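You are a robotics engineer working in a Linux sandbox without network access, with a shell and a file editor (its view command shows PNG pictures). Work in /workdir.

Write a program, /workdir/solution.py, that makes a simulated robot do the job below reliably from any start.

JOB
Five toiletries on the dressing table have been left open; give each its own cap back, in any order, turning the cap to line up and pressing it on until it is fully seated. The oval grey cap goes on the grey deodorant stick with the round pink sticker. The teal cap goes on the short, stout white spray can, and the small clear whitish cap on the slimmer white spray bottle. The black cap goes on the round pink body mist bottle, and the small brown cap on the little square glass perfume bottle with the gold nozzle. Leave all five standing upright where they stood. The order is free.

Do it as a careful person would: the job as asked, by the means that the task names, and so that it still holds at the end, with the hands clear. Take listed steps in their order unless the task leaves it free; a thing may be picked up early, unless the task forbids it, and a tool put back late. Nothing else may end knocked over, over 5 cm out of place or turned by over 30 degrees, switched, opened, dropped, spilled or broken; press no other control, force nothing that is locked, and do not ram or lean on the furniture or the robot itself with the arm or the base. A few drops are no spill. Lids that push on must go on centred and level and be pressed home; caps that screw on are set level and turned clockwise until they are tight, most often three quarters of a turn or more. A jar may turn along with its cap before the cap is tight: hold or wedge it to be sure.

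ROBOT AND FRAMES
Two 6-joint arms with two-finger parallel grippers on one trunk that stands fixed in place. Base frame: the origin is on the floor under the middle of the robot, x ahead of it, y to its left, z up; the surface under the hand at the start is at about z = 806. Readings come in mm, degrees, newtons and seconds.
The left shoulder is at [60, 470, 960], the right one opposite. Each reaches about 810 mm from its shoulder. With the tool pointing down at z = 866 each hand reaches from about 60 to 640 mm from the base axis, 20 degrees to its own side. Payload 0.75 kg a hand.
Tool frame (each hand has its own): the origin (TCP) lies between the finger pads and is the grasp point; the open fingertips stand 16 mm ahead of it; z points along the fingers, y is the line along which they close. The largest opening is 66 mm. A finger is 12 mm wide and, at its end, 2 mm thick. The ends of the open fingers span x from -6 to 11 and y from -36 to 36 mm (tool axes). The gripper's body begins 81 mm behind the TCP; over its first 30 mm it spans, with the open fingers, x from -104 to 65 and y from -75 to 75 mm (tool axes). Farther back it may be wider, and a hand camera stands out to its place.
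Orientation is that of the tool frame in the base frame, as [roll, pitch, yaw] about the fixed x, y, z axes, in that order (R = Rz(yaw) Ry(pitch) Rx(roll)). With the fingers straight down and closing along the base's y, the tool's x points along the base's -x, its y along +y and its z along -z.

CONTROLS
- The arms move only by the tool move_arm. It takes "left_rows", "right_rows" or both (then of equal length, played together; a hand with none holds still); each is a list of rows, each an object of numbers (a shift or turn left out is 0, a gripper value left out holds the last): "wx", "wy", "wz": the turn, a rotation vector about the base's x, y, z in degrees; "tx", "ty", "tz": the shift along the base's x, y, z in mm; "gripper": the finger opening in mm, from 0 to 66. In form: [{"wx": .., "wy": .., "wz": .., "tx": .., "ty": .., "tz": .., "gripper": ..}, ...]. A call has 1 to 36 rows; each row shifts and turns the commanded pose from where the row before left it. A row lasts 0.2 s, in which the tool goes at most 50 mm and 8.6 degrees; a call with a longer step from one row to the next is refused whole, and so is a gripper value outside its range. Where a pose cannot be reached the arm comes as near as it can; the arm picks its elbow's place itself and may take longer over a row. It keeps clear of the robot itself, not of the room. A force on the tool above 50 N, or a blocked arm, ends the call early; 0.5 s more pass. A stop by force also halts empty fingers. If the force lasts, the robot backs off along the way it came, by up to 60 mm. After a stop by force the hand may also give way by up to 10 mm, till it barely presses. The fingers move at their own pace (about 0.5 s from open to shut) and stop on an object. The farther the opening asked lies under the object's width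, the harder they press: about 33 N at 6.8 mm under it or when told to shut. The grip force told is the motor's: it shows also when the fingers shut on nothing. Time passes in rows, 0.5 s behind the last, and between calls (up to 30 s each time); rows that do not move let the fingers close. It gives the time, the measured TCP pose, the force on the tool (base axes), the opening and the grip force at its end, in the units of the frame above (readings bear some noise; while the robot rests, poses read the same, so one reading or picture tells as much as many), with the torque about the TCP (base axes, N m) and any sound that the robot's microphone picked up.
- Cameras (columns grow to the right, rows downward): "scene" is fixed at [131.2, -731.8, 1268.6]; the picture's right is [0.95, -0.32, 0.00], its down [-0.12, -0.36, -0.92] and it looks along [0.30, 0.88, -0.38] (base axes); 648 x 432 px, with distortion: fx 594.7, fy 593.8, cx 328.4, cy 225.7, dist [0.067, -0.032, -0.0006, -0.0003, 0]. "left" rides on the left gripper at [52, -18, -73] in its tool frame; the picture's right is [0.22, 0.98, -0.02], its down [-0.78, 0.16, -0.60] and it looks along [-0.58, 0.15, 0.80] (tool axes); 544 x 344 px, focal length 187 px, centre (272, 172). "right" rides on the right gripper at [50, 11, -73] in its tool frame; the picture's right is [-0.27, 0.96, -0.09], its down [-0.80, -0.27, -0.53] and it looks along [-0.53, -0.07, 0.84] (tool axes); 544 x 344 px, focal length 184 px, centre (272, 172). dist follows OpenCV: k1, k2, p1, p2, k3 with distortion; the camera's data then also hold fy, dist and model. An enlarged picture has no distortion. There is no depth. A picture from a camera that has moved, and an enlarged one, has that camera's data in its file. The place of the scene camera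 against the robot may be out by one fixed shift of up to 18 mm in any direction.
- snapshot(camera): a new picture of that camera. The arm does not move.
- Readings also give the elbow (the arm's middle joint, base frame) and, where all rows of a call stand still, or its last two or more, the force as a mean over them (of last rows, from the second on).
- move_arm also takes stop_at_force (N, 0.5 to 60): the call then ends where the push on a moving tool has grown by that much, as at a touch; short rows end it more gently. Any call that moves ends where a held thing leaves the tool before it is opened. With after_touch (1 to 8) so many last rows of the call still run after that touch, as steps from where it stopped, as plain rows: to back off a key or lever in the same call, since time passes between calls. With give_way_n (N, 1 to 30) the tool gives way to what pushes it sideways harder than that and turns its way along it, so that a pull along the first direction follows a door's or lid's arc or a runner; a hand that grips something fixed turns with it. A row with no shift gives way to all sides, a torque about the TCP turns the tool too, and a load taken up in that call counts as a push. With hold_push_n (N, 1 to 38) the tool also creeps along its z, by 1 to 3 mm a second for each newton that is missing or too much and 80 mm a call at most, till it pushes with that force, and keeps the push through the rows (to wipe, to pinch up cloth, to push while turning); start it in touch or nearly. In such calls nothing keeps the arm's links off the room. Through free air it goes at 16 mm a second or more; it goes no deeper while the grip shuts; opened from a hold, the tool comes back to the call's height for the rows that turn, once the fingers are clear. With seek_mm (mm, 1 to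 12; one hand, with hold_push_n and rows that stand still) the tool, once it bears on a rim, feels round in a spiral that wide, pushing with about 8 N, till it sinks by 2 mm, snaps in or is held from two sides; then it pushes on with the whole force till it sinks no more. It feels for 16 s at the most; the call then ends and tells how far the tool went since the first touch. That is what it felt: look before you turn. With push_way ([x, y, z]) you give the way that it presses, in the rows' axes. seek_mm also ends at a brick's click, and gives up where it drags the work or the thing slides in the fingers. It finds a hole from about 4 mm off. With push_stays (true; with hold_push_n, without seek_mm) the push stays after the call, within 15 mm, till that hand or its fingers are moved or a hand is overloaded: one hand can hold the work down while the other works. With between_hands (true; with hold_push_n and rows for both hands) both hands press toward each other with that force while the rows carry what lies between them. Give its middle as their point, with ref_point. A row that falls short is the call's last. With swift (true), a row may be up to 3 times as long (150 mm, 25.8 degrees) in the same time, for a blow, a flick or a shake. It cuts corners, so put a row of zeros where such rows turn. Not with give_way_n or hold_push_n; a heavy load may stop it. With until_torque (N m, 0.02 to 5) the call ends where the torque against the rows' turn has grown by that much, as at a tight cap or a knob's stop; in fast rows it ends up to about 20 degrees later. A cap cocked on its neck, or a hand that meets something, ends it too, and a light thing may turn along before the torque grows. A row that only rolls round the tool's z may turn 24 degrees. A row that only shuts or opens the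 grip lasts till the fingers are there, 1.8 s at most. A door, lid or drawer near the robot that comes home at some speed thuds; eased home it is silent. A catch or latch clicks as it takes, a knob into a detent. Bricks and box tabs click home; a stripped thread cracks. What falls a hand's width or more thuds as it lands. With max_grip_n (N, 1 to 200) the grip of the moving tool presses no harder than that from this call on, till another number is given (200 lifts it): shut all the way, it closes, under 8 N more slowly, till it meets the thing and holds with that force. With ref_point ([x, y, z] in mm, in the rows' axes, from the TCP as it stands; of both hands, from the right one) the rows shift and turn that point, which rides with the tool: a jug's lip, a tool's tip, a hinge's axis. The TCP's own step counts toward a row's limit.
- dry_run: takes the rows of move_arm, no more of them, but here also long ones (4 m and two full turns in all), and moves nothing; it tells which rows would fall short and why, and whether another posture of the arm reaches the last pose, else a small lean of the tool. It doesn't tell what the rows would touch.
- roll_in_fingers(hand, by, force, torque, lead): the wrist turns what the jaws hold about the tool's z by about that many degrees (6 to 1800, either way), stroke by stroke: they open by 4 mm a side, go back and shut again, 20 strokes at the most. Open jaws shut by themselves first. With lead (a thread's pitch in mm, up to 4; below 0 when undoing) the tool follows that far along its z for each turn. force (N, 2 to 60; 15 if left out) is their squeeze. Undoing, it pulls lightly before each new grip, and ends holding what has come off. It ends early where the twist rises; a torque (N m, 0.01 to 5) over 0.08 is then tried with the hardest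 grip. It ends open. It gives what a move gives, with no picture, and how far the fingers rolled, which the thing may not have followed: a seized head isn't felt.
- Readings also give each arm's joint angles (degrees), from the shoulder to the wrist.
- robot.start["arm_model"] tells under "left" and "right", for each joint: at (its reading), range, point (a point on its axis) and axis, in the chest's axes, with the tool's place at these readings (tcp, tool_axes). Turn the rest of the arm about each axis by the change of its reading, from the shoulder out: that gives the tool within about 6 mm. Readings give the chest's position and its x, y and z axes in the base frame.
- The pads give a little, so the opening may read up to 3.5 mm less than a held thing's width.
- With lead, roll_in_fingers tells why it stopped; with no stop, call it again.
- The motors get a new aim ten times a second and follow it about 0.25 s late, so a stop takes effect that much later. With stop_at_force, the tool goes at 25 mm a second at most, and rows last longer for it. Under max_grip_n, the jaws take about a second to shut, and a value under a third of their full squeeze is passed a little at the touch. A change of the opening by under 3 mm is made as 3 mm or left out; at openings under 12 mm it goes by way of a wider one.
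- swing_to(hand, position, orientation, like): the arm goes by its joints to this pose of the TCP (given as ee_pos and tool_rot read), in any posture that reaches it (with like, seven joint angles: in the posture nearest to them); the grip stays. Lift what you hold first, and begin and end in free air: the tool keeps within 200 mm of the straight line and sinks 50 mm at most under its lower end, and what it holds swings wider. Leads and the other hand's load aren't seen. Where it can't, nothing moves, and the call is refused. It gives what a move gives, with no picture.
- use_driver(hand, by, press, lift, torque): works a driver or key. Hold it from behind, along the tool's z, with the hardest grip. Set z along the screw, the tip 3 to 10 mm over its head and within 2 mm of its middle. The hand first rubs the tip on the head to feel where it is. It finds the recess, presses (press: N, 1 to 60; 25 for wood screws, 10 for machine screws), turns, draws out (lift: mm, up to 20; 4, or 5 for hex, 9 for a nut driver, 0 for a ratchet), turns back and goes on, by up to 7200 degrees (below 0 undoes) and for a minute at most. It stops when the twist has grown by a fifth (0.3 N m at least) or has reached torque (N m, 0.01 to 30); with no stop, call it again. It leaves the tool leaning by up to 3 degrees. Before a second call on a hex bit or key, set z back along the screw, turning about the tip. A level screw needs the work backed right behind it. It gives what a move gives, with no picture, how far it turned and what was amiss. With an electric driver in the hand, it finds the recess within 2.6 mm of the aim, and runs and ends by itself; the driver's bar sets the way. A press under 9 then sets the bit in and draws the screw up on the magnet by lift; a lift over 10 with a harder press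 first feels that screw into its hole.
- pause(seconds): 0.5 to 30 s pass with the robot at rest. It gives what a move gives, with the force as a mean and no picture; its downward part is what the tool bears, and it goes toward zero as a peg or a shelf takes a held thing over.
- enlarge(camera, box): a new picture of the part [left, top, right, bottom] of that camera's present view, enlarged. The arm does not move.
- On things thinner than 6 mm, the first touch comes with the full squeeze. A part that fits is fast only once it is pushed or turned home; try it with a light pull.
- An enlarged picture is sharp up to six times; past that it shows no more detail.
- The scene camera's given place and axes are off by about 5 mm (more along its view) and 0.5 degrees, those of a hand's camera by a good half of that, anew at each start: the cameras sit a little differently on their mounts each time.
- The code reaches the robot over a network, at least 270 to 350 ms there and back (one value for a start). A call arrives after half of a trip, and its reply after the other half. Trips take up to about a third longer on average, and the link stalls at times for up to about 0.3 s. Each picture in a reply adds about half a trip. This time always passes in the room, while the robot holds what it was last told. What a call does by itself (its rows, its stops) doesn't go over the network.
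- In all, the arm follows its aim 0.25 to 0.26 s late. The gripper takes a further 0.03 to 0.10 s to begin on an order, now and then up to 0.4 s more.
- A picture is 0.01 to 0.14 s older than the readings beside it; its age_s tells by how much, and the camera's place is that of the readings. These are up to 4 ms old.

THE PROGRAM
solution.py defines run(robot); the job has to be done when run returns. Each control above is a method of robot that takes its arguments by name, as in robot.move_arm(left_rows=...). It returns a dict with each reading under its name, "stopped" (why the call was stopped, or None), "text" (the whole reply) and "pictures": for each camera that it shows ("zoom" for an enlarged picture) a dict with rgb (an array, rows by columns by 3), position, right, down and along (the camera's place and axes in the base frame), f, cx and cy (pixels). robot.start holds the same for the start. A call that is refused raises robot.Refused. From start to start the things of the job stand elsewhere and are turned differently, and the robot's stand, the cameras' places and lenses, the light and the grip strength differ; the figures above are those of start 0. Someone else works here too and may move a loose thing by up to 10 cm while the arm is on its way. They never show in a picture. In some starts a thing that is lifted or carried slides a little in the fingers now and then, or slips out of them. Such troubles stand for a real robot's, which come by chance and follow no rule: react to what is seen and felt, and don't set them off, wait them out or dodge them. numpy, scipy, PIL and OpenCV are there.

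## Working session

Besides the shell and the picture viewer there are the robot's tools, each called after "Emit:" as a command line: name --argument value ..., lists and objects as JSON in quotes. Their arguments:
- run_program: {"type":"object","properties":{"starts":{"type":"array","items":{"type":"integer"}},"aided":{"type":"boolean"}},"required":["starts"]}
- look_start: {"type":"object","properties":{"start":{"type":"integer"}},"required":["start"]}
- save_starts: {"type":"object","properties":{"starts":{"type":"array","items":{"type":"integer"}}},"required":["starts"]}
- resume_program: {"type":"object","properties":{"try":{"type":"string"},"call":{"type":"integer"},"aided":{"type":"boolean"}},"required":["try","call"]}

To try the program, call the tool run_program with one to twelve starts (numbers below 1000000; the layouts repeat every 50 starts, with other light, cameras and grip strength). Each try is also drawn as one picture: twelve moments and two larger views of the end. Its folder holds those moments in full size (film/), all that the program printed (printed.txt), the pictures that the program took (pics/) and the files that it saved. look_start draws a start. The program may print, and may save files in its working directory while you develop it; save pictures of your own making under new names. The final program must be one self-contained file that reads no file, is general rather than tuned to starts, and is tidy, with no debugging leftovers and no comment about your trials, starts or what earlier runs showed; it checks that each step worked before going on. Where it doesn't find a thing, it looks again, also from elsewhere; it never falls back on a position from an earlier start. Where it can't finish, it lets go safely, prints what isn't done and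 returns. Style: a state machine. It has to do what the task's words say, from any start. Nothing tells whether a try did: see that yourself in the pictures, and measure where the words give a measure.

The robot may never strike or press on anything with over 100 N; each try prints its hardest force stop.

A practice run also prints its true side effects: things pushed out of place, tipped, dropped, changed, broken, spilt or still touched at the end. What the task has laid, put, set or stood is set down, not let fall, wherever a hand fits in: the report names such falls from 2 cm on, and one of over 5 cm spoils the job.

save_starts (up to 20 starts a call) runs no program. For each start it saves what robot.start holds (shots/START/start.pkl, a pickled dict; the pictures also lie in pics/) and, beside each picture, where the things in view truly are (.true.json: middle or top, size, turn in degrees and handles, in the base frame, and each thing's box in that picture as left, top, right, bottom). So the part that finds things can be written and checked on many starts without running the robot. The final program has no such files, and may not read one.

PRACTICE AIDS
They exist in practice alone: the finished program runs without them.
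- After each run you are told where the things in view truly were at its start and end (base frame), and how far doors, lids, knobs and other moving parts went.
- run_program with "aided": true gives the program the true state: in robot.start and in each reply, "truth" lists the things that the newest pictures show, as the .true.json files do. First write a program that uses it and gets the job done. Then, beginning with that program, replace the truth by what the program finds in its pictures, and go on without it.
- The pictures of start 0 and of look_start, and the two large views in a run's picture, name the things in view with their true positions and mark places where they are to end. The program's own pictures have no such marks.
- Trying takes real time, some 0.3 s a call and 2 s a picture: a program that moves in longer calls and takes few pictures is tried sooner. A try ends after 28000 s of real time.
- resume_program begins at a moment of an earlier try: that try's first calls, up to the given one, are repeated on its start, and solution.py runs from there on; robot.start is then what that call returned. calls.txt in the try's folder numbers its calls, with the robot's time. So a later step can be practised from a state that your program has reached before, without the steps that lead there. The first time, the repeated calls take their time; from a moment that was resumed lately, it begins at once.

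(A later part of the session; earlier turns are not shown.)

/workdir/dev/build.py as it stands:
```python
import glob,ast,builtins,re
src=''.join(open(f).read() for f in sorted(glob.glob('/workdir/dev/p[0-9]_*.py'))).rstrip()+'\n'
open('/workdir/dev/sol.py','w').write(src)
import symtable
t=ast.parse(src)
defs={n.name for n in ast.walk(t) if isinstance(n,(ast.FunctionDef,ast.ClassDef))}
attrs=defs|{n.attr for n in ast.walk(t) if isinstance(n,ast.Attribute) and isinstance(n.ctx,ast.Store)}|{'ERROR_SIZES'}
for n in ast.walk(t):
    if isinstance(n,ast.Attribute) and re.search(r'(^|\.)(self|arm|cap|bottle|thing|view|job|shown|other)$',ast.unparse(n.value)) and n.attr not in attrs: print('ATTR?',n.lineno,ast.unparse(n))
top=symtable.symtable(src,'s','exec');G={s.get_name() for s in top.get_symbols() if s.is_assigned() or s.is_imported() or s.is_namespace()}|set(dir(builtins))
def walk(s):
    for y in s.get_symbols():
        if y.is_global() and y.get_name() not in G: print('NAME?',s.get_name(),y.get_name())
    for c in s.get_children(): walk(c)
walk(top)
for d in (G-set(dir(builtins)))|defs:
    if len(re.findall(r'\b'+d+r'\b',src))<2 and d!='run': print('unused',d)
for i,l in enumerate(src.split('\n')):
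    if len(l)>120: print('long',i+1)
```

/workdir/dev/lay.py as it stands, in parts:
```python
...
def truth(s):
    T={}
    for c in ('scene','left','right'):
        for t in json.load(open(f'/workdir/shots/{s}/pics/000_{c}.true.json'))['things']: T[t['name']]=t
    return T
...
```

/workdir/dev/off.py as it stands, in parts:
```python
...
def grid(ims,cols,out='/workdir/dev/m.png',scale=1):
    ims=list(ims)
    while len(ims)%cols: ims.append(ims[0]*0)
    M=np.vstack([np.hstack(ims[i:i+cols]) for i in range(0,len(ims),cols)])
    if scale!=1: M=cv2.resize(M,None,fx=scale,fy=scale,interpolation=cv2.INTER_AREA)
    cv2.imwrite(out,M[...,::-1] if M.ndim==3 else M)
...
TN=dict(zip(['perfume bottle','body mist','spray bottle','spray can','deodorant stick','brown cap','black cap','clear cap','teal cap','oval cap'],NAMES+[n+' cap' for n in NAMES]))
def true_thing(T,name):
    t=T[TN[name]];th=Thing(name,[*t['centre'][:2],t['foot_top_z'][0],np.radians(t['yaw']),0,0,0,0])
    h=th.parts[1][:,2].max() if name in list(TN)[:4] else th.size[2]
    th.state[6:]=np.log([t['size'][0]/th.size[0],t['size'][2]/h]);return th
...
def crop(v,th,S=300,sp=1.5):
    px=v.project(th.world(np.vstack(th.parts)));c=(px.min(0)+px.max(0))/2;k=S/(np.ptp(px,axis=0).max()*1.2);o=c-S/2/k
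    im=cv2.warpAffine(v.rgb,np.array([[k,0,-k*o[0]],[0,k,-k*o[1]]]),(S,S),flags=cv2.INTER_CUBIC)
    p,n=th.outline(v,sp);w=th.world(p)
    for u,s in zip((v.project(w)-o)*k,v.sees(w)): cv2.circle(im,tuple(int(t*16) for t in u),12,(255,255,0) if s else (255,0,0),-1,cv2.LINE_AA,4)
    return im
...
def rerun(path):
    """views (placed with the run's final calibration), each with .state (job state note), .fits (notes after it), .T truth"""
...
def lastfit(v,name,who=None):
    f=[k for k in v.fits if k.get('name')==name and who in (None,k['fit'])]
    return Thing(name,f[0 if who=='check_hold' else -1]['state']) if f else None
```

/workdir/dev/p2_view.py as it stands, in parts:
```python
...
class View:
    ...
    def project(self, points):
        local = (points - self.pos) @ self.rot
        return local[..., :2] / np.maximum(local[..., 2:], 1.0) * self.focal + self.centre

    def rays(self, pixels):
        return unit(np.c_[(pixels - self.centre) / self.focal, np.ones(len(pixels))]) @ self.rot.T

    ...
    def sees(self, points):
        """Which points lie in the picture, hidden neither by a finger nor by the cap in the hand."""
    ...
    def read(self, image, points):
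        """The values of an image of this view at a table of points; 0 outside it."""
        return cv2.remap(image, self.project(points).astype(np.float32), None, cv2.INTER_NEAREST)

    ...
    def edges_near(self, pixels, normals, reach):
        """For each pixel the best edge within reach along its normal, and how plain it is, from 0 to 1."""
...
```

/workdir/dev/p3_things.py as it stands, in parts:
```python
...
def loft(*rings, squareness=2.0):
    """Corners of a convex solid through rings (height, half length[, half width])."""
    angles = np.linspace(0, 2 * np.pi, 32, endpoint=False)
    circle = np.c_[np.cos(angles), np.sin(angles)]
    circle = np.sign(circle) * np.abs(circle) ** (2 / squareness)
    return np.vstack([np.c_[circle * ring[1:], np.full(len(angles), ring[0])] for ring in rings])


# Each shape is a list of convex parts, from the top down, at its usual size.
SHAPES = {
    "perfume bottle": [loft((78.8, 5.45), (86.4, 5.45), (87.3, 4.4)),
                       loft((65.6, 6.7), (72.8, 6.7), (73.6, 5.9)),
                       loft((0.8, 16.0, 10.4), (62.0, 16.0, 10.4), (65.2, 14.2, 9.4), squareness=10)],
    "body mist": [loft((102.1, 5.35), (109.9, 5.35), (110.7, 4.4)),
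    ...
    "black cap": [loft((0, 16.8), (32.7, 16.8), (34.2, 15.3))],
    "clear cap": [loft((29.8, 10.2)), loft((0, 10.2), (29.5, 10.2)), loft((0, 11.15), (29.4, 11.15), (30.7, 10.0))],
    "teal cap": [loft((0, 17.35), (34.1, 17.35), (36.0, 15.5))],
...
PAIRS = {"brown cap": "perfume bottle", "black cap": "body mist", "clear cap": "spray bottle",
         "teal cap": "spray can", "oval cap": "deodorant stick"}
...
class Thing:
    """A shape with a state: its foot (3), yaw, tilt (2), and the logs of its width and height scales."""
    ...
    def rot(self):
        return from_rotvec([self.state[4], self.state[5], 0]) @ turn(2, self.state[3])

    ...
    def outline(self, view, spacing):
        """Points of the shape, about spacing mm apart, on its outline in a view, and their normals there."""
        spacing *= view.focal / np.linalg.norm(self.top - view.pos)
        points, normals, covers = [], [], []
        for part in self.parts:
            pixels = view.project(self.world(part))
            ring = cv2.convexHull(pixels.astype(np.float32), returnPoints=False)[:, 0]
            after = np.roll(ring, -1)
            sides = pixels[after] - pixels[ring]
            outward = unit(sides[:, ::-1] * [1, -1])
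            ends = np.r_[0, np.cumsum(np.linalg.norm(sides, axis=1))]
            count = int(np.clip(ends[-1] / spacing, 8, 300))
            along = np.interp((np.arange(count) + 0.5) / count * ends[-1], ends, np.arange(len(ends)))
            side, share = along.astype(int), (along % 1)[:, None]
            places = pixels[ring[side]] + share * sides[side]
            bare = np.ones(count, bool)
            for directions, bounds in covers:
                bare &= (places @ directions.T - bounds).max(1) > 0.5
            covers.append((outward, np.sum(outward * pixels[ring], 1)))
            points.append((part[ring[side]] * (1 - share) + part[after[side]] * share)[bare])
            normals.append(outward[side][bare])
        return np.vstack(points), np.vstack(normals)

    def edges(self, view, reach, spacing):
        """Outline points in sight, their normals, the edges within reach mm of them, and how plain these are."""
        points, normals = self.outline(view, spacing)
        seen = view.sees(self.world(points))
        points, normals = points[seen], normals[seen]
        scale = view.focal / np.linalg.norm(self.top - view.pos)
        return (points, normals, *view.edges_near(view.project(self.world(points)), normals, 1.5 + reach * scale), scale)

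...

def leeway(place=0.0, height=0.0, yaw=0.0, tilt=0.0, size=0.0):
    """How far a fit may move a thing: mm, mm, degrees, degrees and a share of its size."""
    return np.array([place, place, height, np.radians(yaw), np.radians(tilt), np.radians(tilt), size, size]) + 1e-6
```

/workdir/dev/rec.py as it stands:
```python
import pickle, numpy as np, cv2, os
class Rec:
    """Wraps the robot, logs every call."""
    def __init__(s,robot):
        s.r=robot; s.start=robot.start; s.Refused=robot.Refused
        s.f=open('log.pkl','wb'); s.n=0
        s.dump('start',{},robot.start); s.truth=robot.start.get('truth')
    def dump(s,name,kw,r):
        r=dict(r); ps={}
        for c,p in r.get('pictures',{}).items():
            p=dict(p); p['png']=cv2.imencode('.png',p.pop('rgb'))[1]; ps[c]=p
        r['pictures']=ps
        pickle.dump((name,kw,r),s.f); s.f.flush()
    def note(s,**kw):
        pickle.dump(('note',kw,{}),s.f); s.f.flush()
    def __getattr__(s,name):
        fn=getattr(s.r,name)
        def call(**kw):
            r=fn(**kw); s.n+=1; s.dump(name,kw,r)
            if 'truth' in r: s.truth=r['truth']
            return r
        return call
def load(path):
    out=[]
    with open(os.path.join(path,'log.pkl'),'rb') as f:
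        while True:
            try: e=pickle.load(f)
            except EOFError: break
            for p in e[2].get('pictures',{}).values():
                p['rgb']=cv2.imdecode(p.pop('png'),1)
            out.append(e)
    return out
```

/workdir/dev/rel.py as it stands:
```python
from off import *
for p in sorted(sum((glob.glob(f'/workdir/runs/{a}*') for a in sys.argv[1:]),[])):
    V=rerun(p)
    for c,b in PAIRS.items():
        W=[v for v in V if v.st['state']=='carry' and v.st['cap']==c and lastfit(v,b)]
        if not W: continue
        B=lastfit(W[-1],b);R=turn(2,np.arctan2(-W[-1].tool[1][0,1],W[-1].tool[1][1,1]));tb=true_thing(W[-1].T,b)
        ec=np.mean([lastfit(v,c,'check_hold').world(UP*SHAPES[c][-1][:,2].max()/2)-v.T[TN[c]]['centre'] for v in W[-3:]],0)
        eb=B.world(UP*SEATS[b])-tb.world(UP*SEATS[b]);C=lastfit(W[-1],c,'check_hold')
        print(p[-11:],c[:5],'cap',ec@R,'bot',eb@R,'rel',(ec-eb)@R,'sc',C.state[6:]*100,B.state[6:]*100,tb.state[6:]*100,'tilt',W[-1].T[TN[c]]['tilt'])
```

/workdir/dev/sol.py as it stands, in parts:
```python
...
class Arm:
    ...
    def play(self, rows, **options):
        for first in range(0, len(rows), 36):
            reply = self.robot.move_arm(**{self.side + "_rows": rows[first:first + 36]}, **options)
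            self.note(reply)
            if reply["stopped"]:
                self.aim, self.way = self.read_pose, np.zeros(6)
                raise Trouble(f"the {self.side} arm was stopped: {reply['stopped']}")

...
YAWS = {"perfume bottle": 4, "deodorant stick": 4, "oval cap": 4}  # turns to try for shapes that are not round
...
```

View /workdir/dev/m.png

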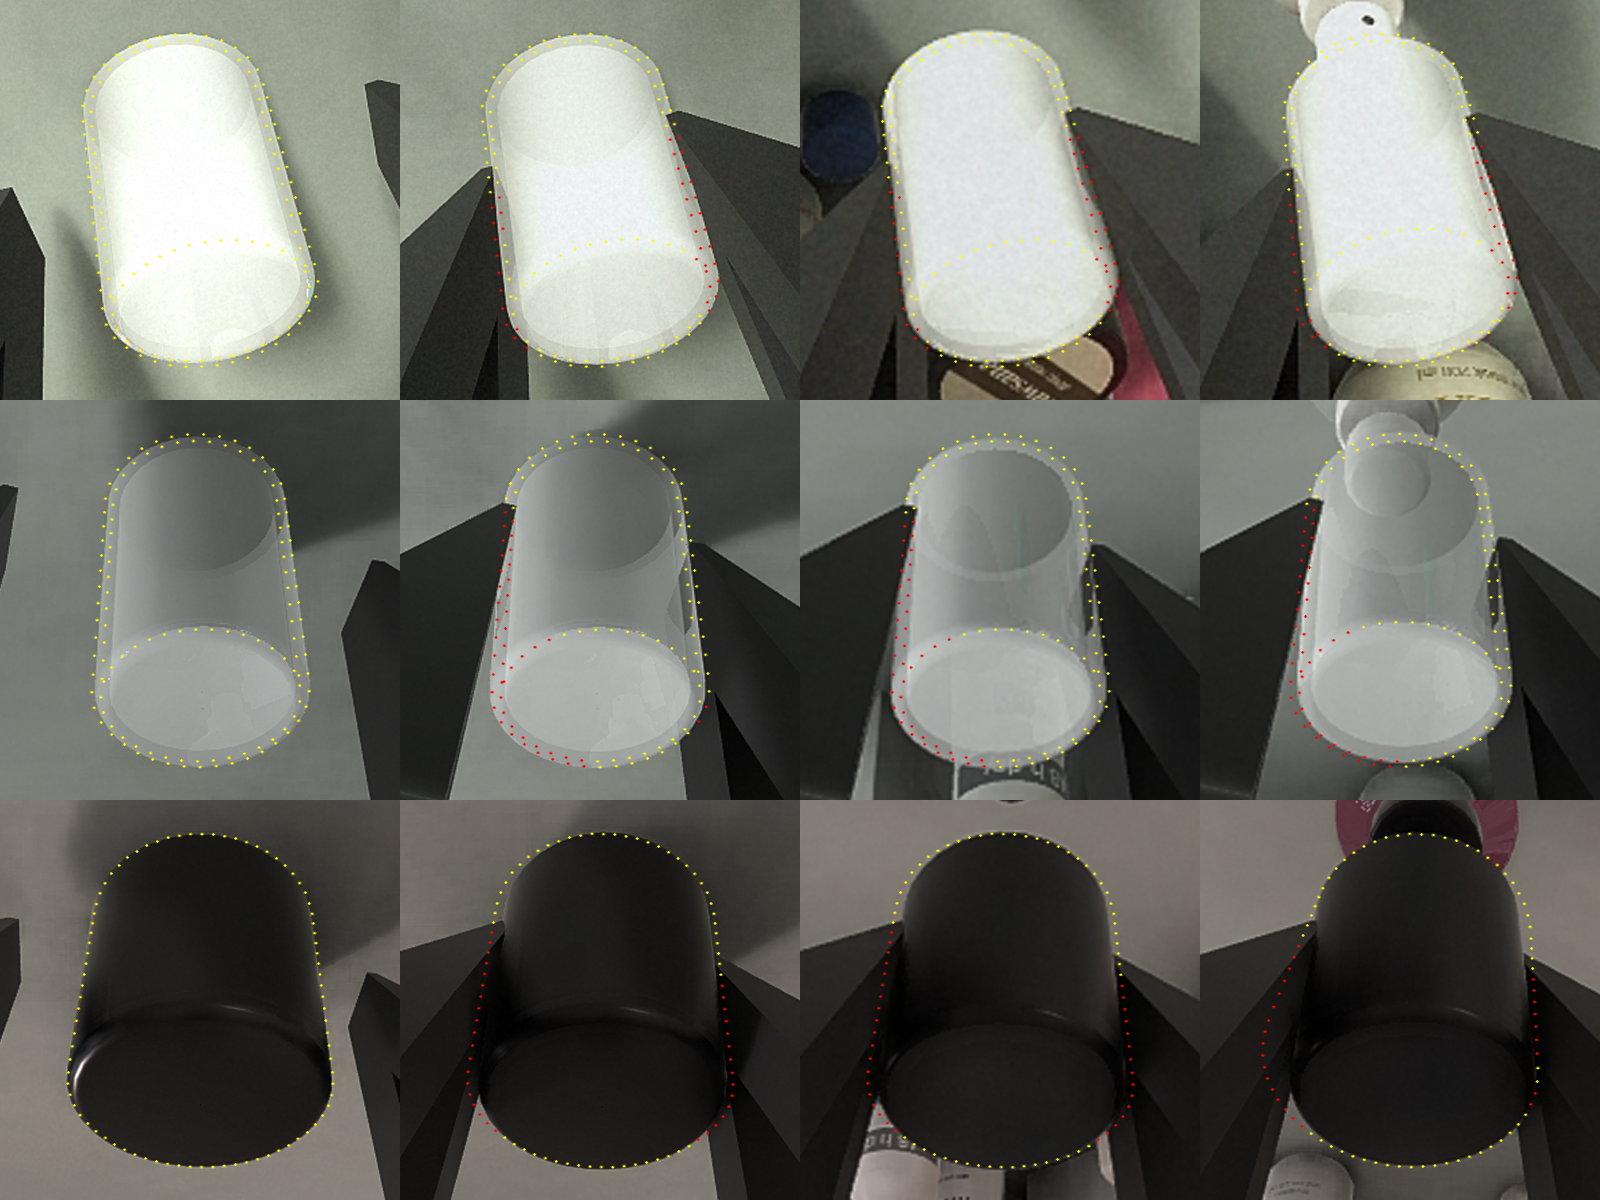

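```bash
cd /workdir/dev
sed -n 1,60p t10.py
```

```text
from off import *
R0={
 "perfume bottle": [([(79.0, 5.4), (86.6, 5.4), (87.8, 4.4)],2), ([(66.3, 6.6), (72.6, 6.6), (73.5, 5.8)],2),([(0, 16.0, 10.6), (61.0, 16.0, 10.6), (66.0, 13.0, 8.5)],10)],
 "body mist": [([(102.3, 5.1), (109.8, 5.1), (111.0, 4.1)],2), ([(88.2, 10.7), (96.0, 10.7), (97.0, 9.8)],2),([(0, 16.5), (3.0, 18.5), (82.0, 18.5), (88.0, 12.0)],2)],
 "spray bottle": [([(98.3, 5.6), (105.4, 5.6), (106.5, 4.6)],2), ([(83.6, 7.3), (92.2, 7.3), (93.0, 6.5)],2),([(0, 12.0), (3.0, 13.5), (75.5, 13.5), (83.5, 8.0)],2)],
 "spray can": [([(92.2, 5.9), (99.4, 5.9), (100.5, 4.9)],2), ([(80.0, 9.1), (86.2, 9.1), (87.0, 8.3)],2),([(0, 15.0), (3.0, 17.0), (74.0, 17.0), (78.0, 14.5)],2)],
 "deodorant stick": [([(73.5, 18.2, 10.0), (86.0, 18.0, 9.8), (93.0, 14.5, 7.5), (98.0, 7.0, 3.0)],0),([(73.5, 24.5, 14.15)],0),([(0, 22.5, 13.0), (73.5, 24.5, 14.15)],0)],
 "brown cap": [([(0, 10.5), (28.2, 10.5), (29.7, 9.2)],2)],
 "black cap": [([(0, 17.0), (32.3, 17.0), (34.0, 15.2)],2)],
 "teal cap": [([(0, 17.2), (34.2, 17.2), (36.0, 15.4)],2)],
 "oval cap": [([(0, 24.5, 14.15), (19.0, 24.5, 14.15), (27.0, 21.5, 12.5), (34.3, 10.0, 5.5)],0)]}
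class Wide(Thing):
    def world(s,p,state=None): return Thing.world(s,p[...,:3],state)
def build(spec,x,sq):
    k=0;out=[]
    for rings,q in spec:
        rr=[]
        for r in rings: rr.append(tuple(x[k:k+len(r)]));k+=len(r)
        out.append(loft(*rr,squareness=q or sq))
    return out
def refine(name,spec,data,sq=2,builder=build,prior=1.0,lee=leeway(5,1.5,10,0,.012),reaches=(4,2.5,2,1.5,1.5,1,1,1,.7,.7,.7),x0=None):
    x0=np.array([v for rings,q in spec for r in rings for v in r],float) if x0 is None else x0;x=x0.copy();K=len(x)
    TH=[Wide(name,s0,[0]) for vs,s0 in data]
    for reach in reaches:
        base=builder(spec,x,sq);D=[builder(spec,x+e,sq) for e in np.eye(K)]
        parts=[np.hstack([b]+[d[i]-b for d in D]) for i,b in enumerate(base)]
        N=K+8*len(data);A=np.eye(N);g=np.r_[(x-x0)/prior,np.concatenate([(t.state-s0)/lee for t,(vs,s0) in zip(TH,data)])];sc=[]
        for j,(t,(vs,s0)) in enumerate(zip(TH,data)):
            t.parts=parts
            for v in vs:
                p,n,e,pl,scale=t.edges(v,reach,1.0);sl=.5+.4*reach*scale
                if not len(p): continue
                f=lambda P,st:np.sum((v.project(t.world(P,st))-e)*n,1)/sl
                off=f(p,t.state);J=np.zeros((len(p),N))
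                for k in range(K): J[:,k]=(f(p[:,:3]+1e-3*p[:,3+3*k:6+3*k],t.state)-off)*1e3*prior
                for k in range(8): J[:,K+8*j+k]=(f(p,t.state+np.eye(8)[k]*lee*1e-3)-off)*1e3
                w=.3*pl/(1+off**2)**1.5;A+=J.T*w@J;g+=J.T@(w*off);sc+=list(pl*np.exp(-off**2/2))
        d=-np.linalg.solve(A,g);x+=d[:K]*prior
        for j,t in enumerate(TH): t.state+=d[K+8*j:K+8*j+8]*lee
    return x,np.mean(sc),[t.state-s0 for t,(vs,s0) in zip(TH,data)]
if __name__=='__main__':
  D={s:(survey(s,'015'),load(f'runs/015_start{s}')) for s in (2,20,25)}
  for n,spec in R0.items():
    data=[]
    for s,((arms,V,T,P),L) in D.items():
        s0=true_thing(T,n).state;s0[2]+={2:.6,20:-2,25:-1.5}[s]
        data.append(([v for v in V if L[v.i-1][1].get('thing')==TN[n]],s0))
    for sq in ((2,2.3,2.6) if spec[0][1]==0 else (2,)):
        x,sc,ds=refine(n,spec,data,sq);print(n,sq,round(sc,2),x.round(1),[d[6:].round(3)*100 for d in ds])
```

```bash
cd /workdir/dev; python3 - <<'E'
s=open('p3_things.py').read()
a=s.index('    def edges(self');b=s.index('def leeway(')
s=s[:a]+'''    def edges(self, view, shift, reach, spacing):
        """Outline points in sight, their normals, the edges within reach mm of them, and how plain these are."""
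        points, normals = self.outline(view, spacing)
        seen = view.sees(self.world(points))
        points, normals, scale = points[seen], normals[seen], view.scale_at(self.top)
        pixels = view.project(self.world(points)) + shift * scale
        return points, normals, *view.edges_near(pixels, normals, 1.5 + reach * scale)

    def fit(self, views, leeway, reaches=(4, 2.5, 1.5, 0.8), spacing=2.0, likely=None):
        """Draw the outline onto the edges in the views; gives the share of it that then lies on an edge.

        leeway is how far each value may stray from the likely state. The last view counts as exact,
        while the others may be a little out, as the arm's joints have some play.
        """
        likely = self.state.copy() if likely is None else likely
        shifts = np.zeros((len(views), 2))
        for reach in reaches:
            found = [self.edges(view, shift, reach, spacing) for view, shift in zip(views, shifts)]
            if sum(len(f[0]) for f in found) < 12:
                return 0.0
            points, normals, edges, plain = (np.concatenate(column) for column in zip(*found))
            owner = np.repeat(np.arange(len(views)), [len(f[0]) for f in found])
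            scale = np.array([view.scale_at(self.top) for view in views])[owner, None]
            normals = normals / (0.5 + 0.4 * reach * scale)

            def gaps(thing):
                places = thing.world(points)
                pixels = np.vstack([view.project(places[owner == k]) for k, view in enumerate(views)])
                return np.sum((pixels + shifts[owner] * scale - edges) * normals, 1)

            off = gaps(self)
            slopes = np.column_stack([(gaps(self.changed(step / 1e3)) - off) * 1e3 for step in np.diag(leeway)]
                                     + [PLAY * normals * scale * (owner[:, None] == k) for k in range(len(views) - 1)])
            strayed = np.r_[(self.state - likely) / leeway, shifts[:-1].ravel() / PLAY]
            for _ in range(4):
                weights = 0.3 * plain / (1 + off**2) ** 1.5
                change = -np.linalg.solve(slopes.T * weights @ slopes + np.eye(len(strayed)),
                                          slopes.T @ (weights * off) + strayed)
                strayed, off = strayed + change, off + slopes @ change
            self.state, shifts[:-1] = likely + strayed[:8] * leeway, PLAY * strayed[8:].reshape(-1, 2)
        return float(np.mean(plain * np.exp(-off**2 / 2)))

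    def catch(self, view, leeway):
        """Fit to one view from several beginnings, since a bright edge inside can hold the outline fast."""
        steps = leeway[0] * np.array([(0, 0), (-1, 0), (1, 0), (0, -1), (0, 1), (0, -2), (0, 2)])
        trials = [self.changed(np.r_[view.rot[:, :2] @ step, np.zeros(5)]) for step in steps]
        shares = [trial.fit([view], leeway, (2, 1.5, 1, 0.6), 1.5, self.state) for trial in trials]
        self.state = trials[np.argmax(shares)].state
        return max(shares)


'''+s[b:]
s=s.replace('spacing *= view.focal / np.linalg.norm(self.top - view.pos)','spacing *= view.scale_at(self.top)')
s=s.replace('''SEATS =''','''PLAY = 0.8  # mm by which two views may disagree
SEATS =''')
open('p3_things.py','w').write(s)
s=open('p2_view.py').read()
s=s.replace('''    def rays(self''','''    def scale_at(self, point):
        return self.focal / np.linalg.norm(point - self.pos)

    def rays(self''')
open('p2_view.py','w').write(s)
E
python3 build.py >/dev/null; cat > refine.py <<'E'
from off import *
import re,sol
def specs():
    src=open('/workdir/dev/p3_things.py').read();a=src.index('SHAPES = {');b=src.index('\n}\n',a)
    return eval(src[a+9:b+2],{'loft':lambda *r,squareness=2.0:(list(r),squareness)})
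class Wide(Thing):
    def world(s,p): return Thing.world(s,p[...,:3])
    def changed(s,by=0.): return Wide(s.name,s.state+by,s.parts)
def build(spec,x):
    k=0;out=[]
    for rings,q in spec:
        rr=[]
        for r in rings: rr.append(tuple(x[k:k+len(r)]));k+=len(r)
        out.append((rr,q))
    return out
mk=lambda sp:[loft(*r,squareness=q) for r,q in sp]
def refine(names,SP,data,prior=.5,reaches=(1.5,1.5,1,1,.7,.7,.5,.5,.5)):
    """data: list of instances; each = list of (views,state) per name; scales (and foot z, loosely) shared"""
    X0=[np.array([v for rings,q in SP[n] for r in rings for v in r],float) for n in names];X=[x.copy() for x in X0];KO=np.cumsum([0]+[len(x) for x in X]);K=KO[-1]
    lee=leeway(5,5,10,0,.05);TH=[[Wide(n,s0,[0]) for n,(vs,s0) in zip(names,inst)] for inst in data];SH=[[np.zeros((len(vs),2)) for vs,s0 in inst] for inst in data]
    for reach in reaches:
        P=[]
        for n,x in zip(names,X):
            base=mk(build(SP[n],x));D=[mk(build(SP[n],x+e)) for e in np.eye(len(x))];P.append([np.hstack([b]+[d[i]-b for d in D]) for i,b in enumerate(base)])
        AA=np.eye(K);gg=(np.concatenate(X)-np.concatenate(X0))/prior;sc=[[] for n in names];keep=[]
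        for inst,ths,shs in zip(data,TH,SH):
            N=K+sum(8+2*len(vs) for vs,s0 in inst);A=np.zeros((N,N));g=np.zeros(N);o=K;OS=[]
            for m,(t,(vs,s0),sh) in enumerate(zip(ths,inst,shs)):
                t.parts=P[m];n_=8+2*len(vs);A[o:o+n_,o:o+n_]+=np.eye(n_);g[o:o+n_]+=np.r_[(t.state-s0)/lee,sh.ravel()/.6];OS.append(o)
                for j,v in enumerate(vs):
                    p,n,e,pl=t.edges(v,sh[j],reach,1.0);scale=v.scale_at(t.top);sl=.5+.4*reach*scale
                    if not len(p): continue
                    f=lambda P_,t:np.sum((v.project(t.world(P_))+sh[j]*scale-e)*n,1)/sl
                    off=f(p,t);J=np.zeros((len(p),N))
                    for k in range(len(X[m])): J[:,KO[m]+k]=(f(p[:,:3]+1e-3*p[:,3+3*k:6+3*k],t)-off)*1e3*prior
                    for k in (0,1,2,3,6,7): J[:,o+k]=(f(p,t.changed(np.eye(8)[k]*lee*1e-3))-off)*1e3
                    J[:,o+8+2*j:o+10+2*j]=n*scale/sl*.6
                    w=.3*pl/(1+off**2)**1.5;A+=J.T*w@J;g+=J.T@(w*off);sc[m]+=list(pl*np.exp(-off**2/2))
                o+=n_
            if len(ths)==2:
                for k,sg in ((6,.001),(7,.001),(2,1.)):
                    J=np.zeros(N);J[OS[0]+k]=lee[k]/sg;J[OS[1]+k]=-lee[k]/sg;A+=np.outer(J,J);g+=J*(ths[0].state[k]-ths[1].state[k])/sg
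            B=np.linalg.solve(A[K:,K:],np.c_[A[K:,:K],g[K:]]);AA+=A[:K,:K]-A[:K,K:]@B[:,:K];gg+=g[:K]-A[:K,K:]@B[:,K];keep.append((B,OS))
        d=-np.linalg.solve(AA,gg)
        for m in range(len(X)): X[m]+=d[KO[m]:KO[m+1]]*prior
        for (B,OS),ths,shs in zip(keep,TH,SH):
            e=-B[:,K]-B[:,:K]@d
            for o,t,sh in zip(OS,ths,shs): t.state+=e[o-K:o-K+8]*lee;sh+=.6*e[o-K+8:o-K+8+sh.size].reshape(-1,2)
    return [build(SP[n],x.round(2).tolist()) for n,x in zip(names,X)],[np.mean(s) for s in sc],TH,SH
def gather(runs,c,SP):
    b=PAIRS[c];data=[];TT=[]
    for V in runs:
        inst=[]
        for n in (c,b):
            vs=[v for v in V if v.st['cap']==c and v.st['state'] in('measure','pick') and any(f.get('name')==n for f in v.fits) and v.width>35+8*(c[0] in'to' or c[1]=='l' and c[0]=='b')][:7]
            if len(vs)<2: break
            if n==c: th=lastfit(vs[-1],n);d=th.foot-true_thing(vs[-1].T,n).foot;sc=th.state[6:]
            else: th=true_thing(vs[-1].T,n);th.state[:3]+=d;th.state[6:]=sc
            th.parts=mk(SP[n]);th.fit(vs,leeway(3,2,3*(n in YAWS),0,.005),(2,1.5,1));inst.append((vs,th.state.copy()))
        else: data.append(inst);TT.append(vs[-1].T)
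    return data,TT
if __name__=='__main__':
    SP=specs();runs=[rerun(p) for a in sys.argv[2:] for p in sorted(glob.glob(f'/workdir/runs/{a}*'))]
    for c in [c for c in PAIRS if c[:3] in sys.argv[1]]:
        data,TT=gather(runs,c,SP);sp,sc,TH,SH=refine([c,PAIRS[c]],SP,data)
        print(c,len(data),np.round(sc,2),'shift rms',np.sqrt(np.mean(np.vstack([s for shs in SH for s in shs])**2)).round(2))
        for n,s in zip((c,PAIRS[c]),sp): print(f'    "{n}": ['+', '.join('loft('+', '.join(map(str,r))+(f', squareness={q}' if q!=2 else '')+')' for r,q in s)+'],')
        print('  dz',np.array([t[0].state[2]-t[1].state[2] for t in TH]),'true size/scale',np.mean([[np.array(T[TN[t.name]]['size'])/np.exp(t.state[[6,6,7]]) for t in ths] for ths,T in zip(TH,TT)],0).ravel())
        grid([crop(inst[m][0][k],Thing(ths[m].name,ths[m].state+np.r_[inst[m][0][k].rot[:,:2]@shs[m][k],np.zeros(5)],mk(sp[m])),400,1) for inst,ths,shs in list(zip(data,TH,SH))[:4] for m,k in ((0,-1),(1,0),(1,1))],4,f'/workdir/dev/m_{c[:3]}.png')
E
python3 - <<'E'
s=open('/workdir/dev/p3_things.py').read()
s=s.replace('''                       loft((0.8, 16.0, 10.4)''','''                       loft((7.5, 13.3, 7.9), (55.0, 13.3, 7.9), squareness=10),
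                       loft((0.8, 16.0, 10.4)''')
s=s.replace('[loft((29.8, 10.2)), loft((0, 10.2), (29.5, 10.2)),','[loft((28.6, 9.4)), loft((0, 9.4)), loft((0, 9.4), (28.6, 9.4)),\n                 ')
open('/workdir/dev/p3_things.py','w').write(s)
E
python3 build.py >/dev/null; export OMP_NUM_THREADS=1 OPENBLAS_NUM_THREADS=1; python3 refine.py bro 017 019 & python3 refine.py cle,bla 017 019_start1 019_start20 > o1.txt; wait; cat o1.txt
```

```text
brown cap 9 [0.9  0.55] shift rms 0.19
    "brown cap": [loft((-0.41, 10.33), (28.41, 10.32), (29.47, 9.54))],
    "perfume bottle": [loft((78.79, 5.44), (86.32, 5.49), (87.34, 4.39)), loft((65.56, 6.64), (72.85, 6.68), (73.75, 6.2)), loft((7.85, 13.04, 8.57), (54.95, 13.31, 8.03), squareness=10), loft((1.07, 15.83, 10.19), (62.68, 15.96, 10.23), (64.62, 14.84, 9.81), squareness=10)],
  dz [-1.01  0.11 -0.01 -1.16  0.72 -0.81  0.56 -0.88 -0.95] true size/scale [20.78 20.78 30.13 31.95 21.22 74.34]
black cap 3 [0.88 0.75] shift rms 0.23
    "black cap": [loft((-0.1, 16.8), (32.8, 16.8), (34.07, 15.38))],
    "body mist": [loft((102.11, 5.24), (109.89, 5.42), (110.68, 4.56)), loft((87.91, 10.13), (96.32, 10.49), (97.01, 10.2)), loft((0.15, 16.2), (3.57, 18.36), (81.47, 18.36), (88.0, 12.0))],
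  dz [-0.64 -0.6   0.68] true size/scale [33.93 33.93 34.14 36.7  36.7  97.6 ]
clear cap 2 [0.73 0.74] shift rms 0.16
    "clear cap": [loft((29.07, 9.53)), loft((-0.73, 10.56)), loft((-0.0, 9.43), (28.6, 9.47)), loft((0.13, 10.96), (29.37, 11.0), (30.62, 10.23))],
    "spray bottle": [loft((98.33, 5.56), (105.45, 5.58), (106.37, 5.04)), loft((83.52, 7.14), (92.55, 7.21), (93.2, 6.58)), loft((0.35, 12.18), (3.23, 13.49), (75.05, 13.37), (83.39, 7.88))],
  dz [-0.54 -0.46] true size/scale [22.34 22.34 30.78 26.59 26.59 92.86]
```

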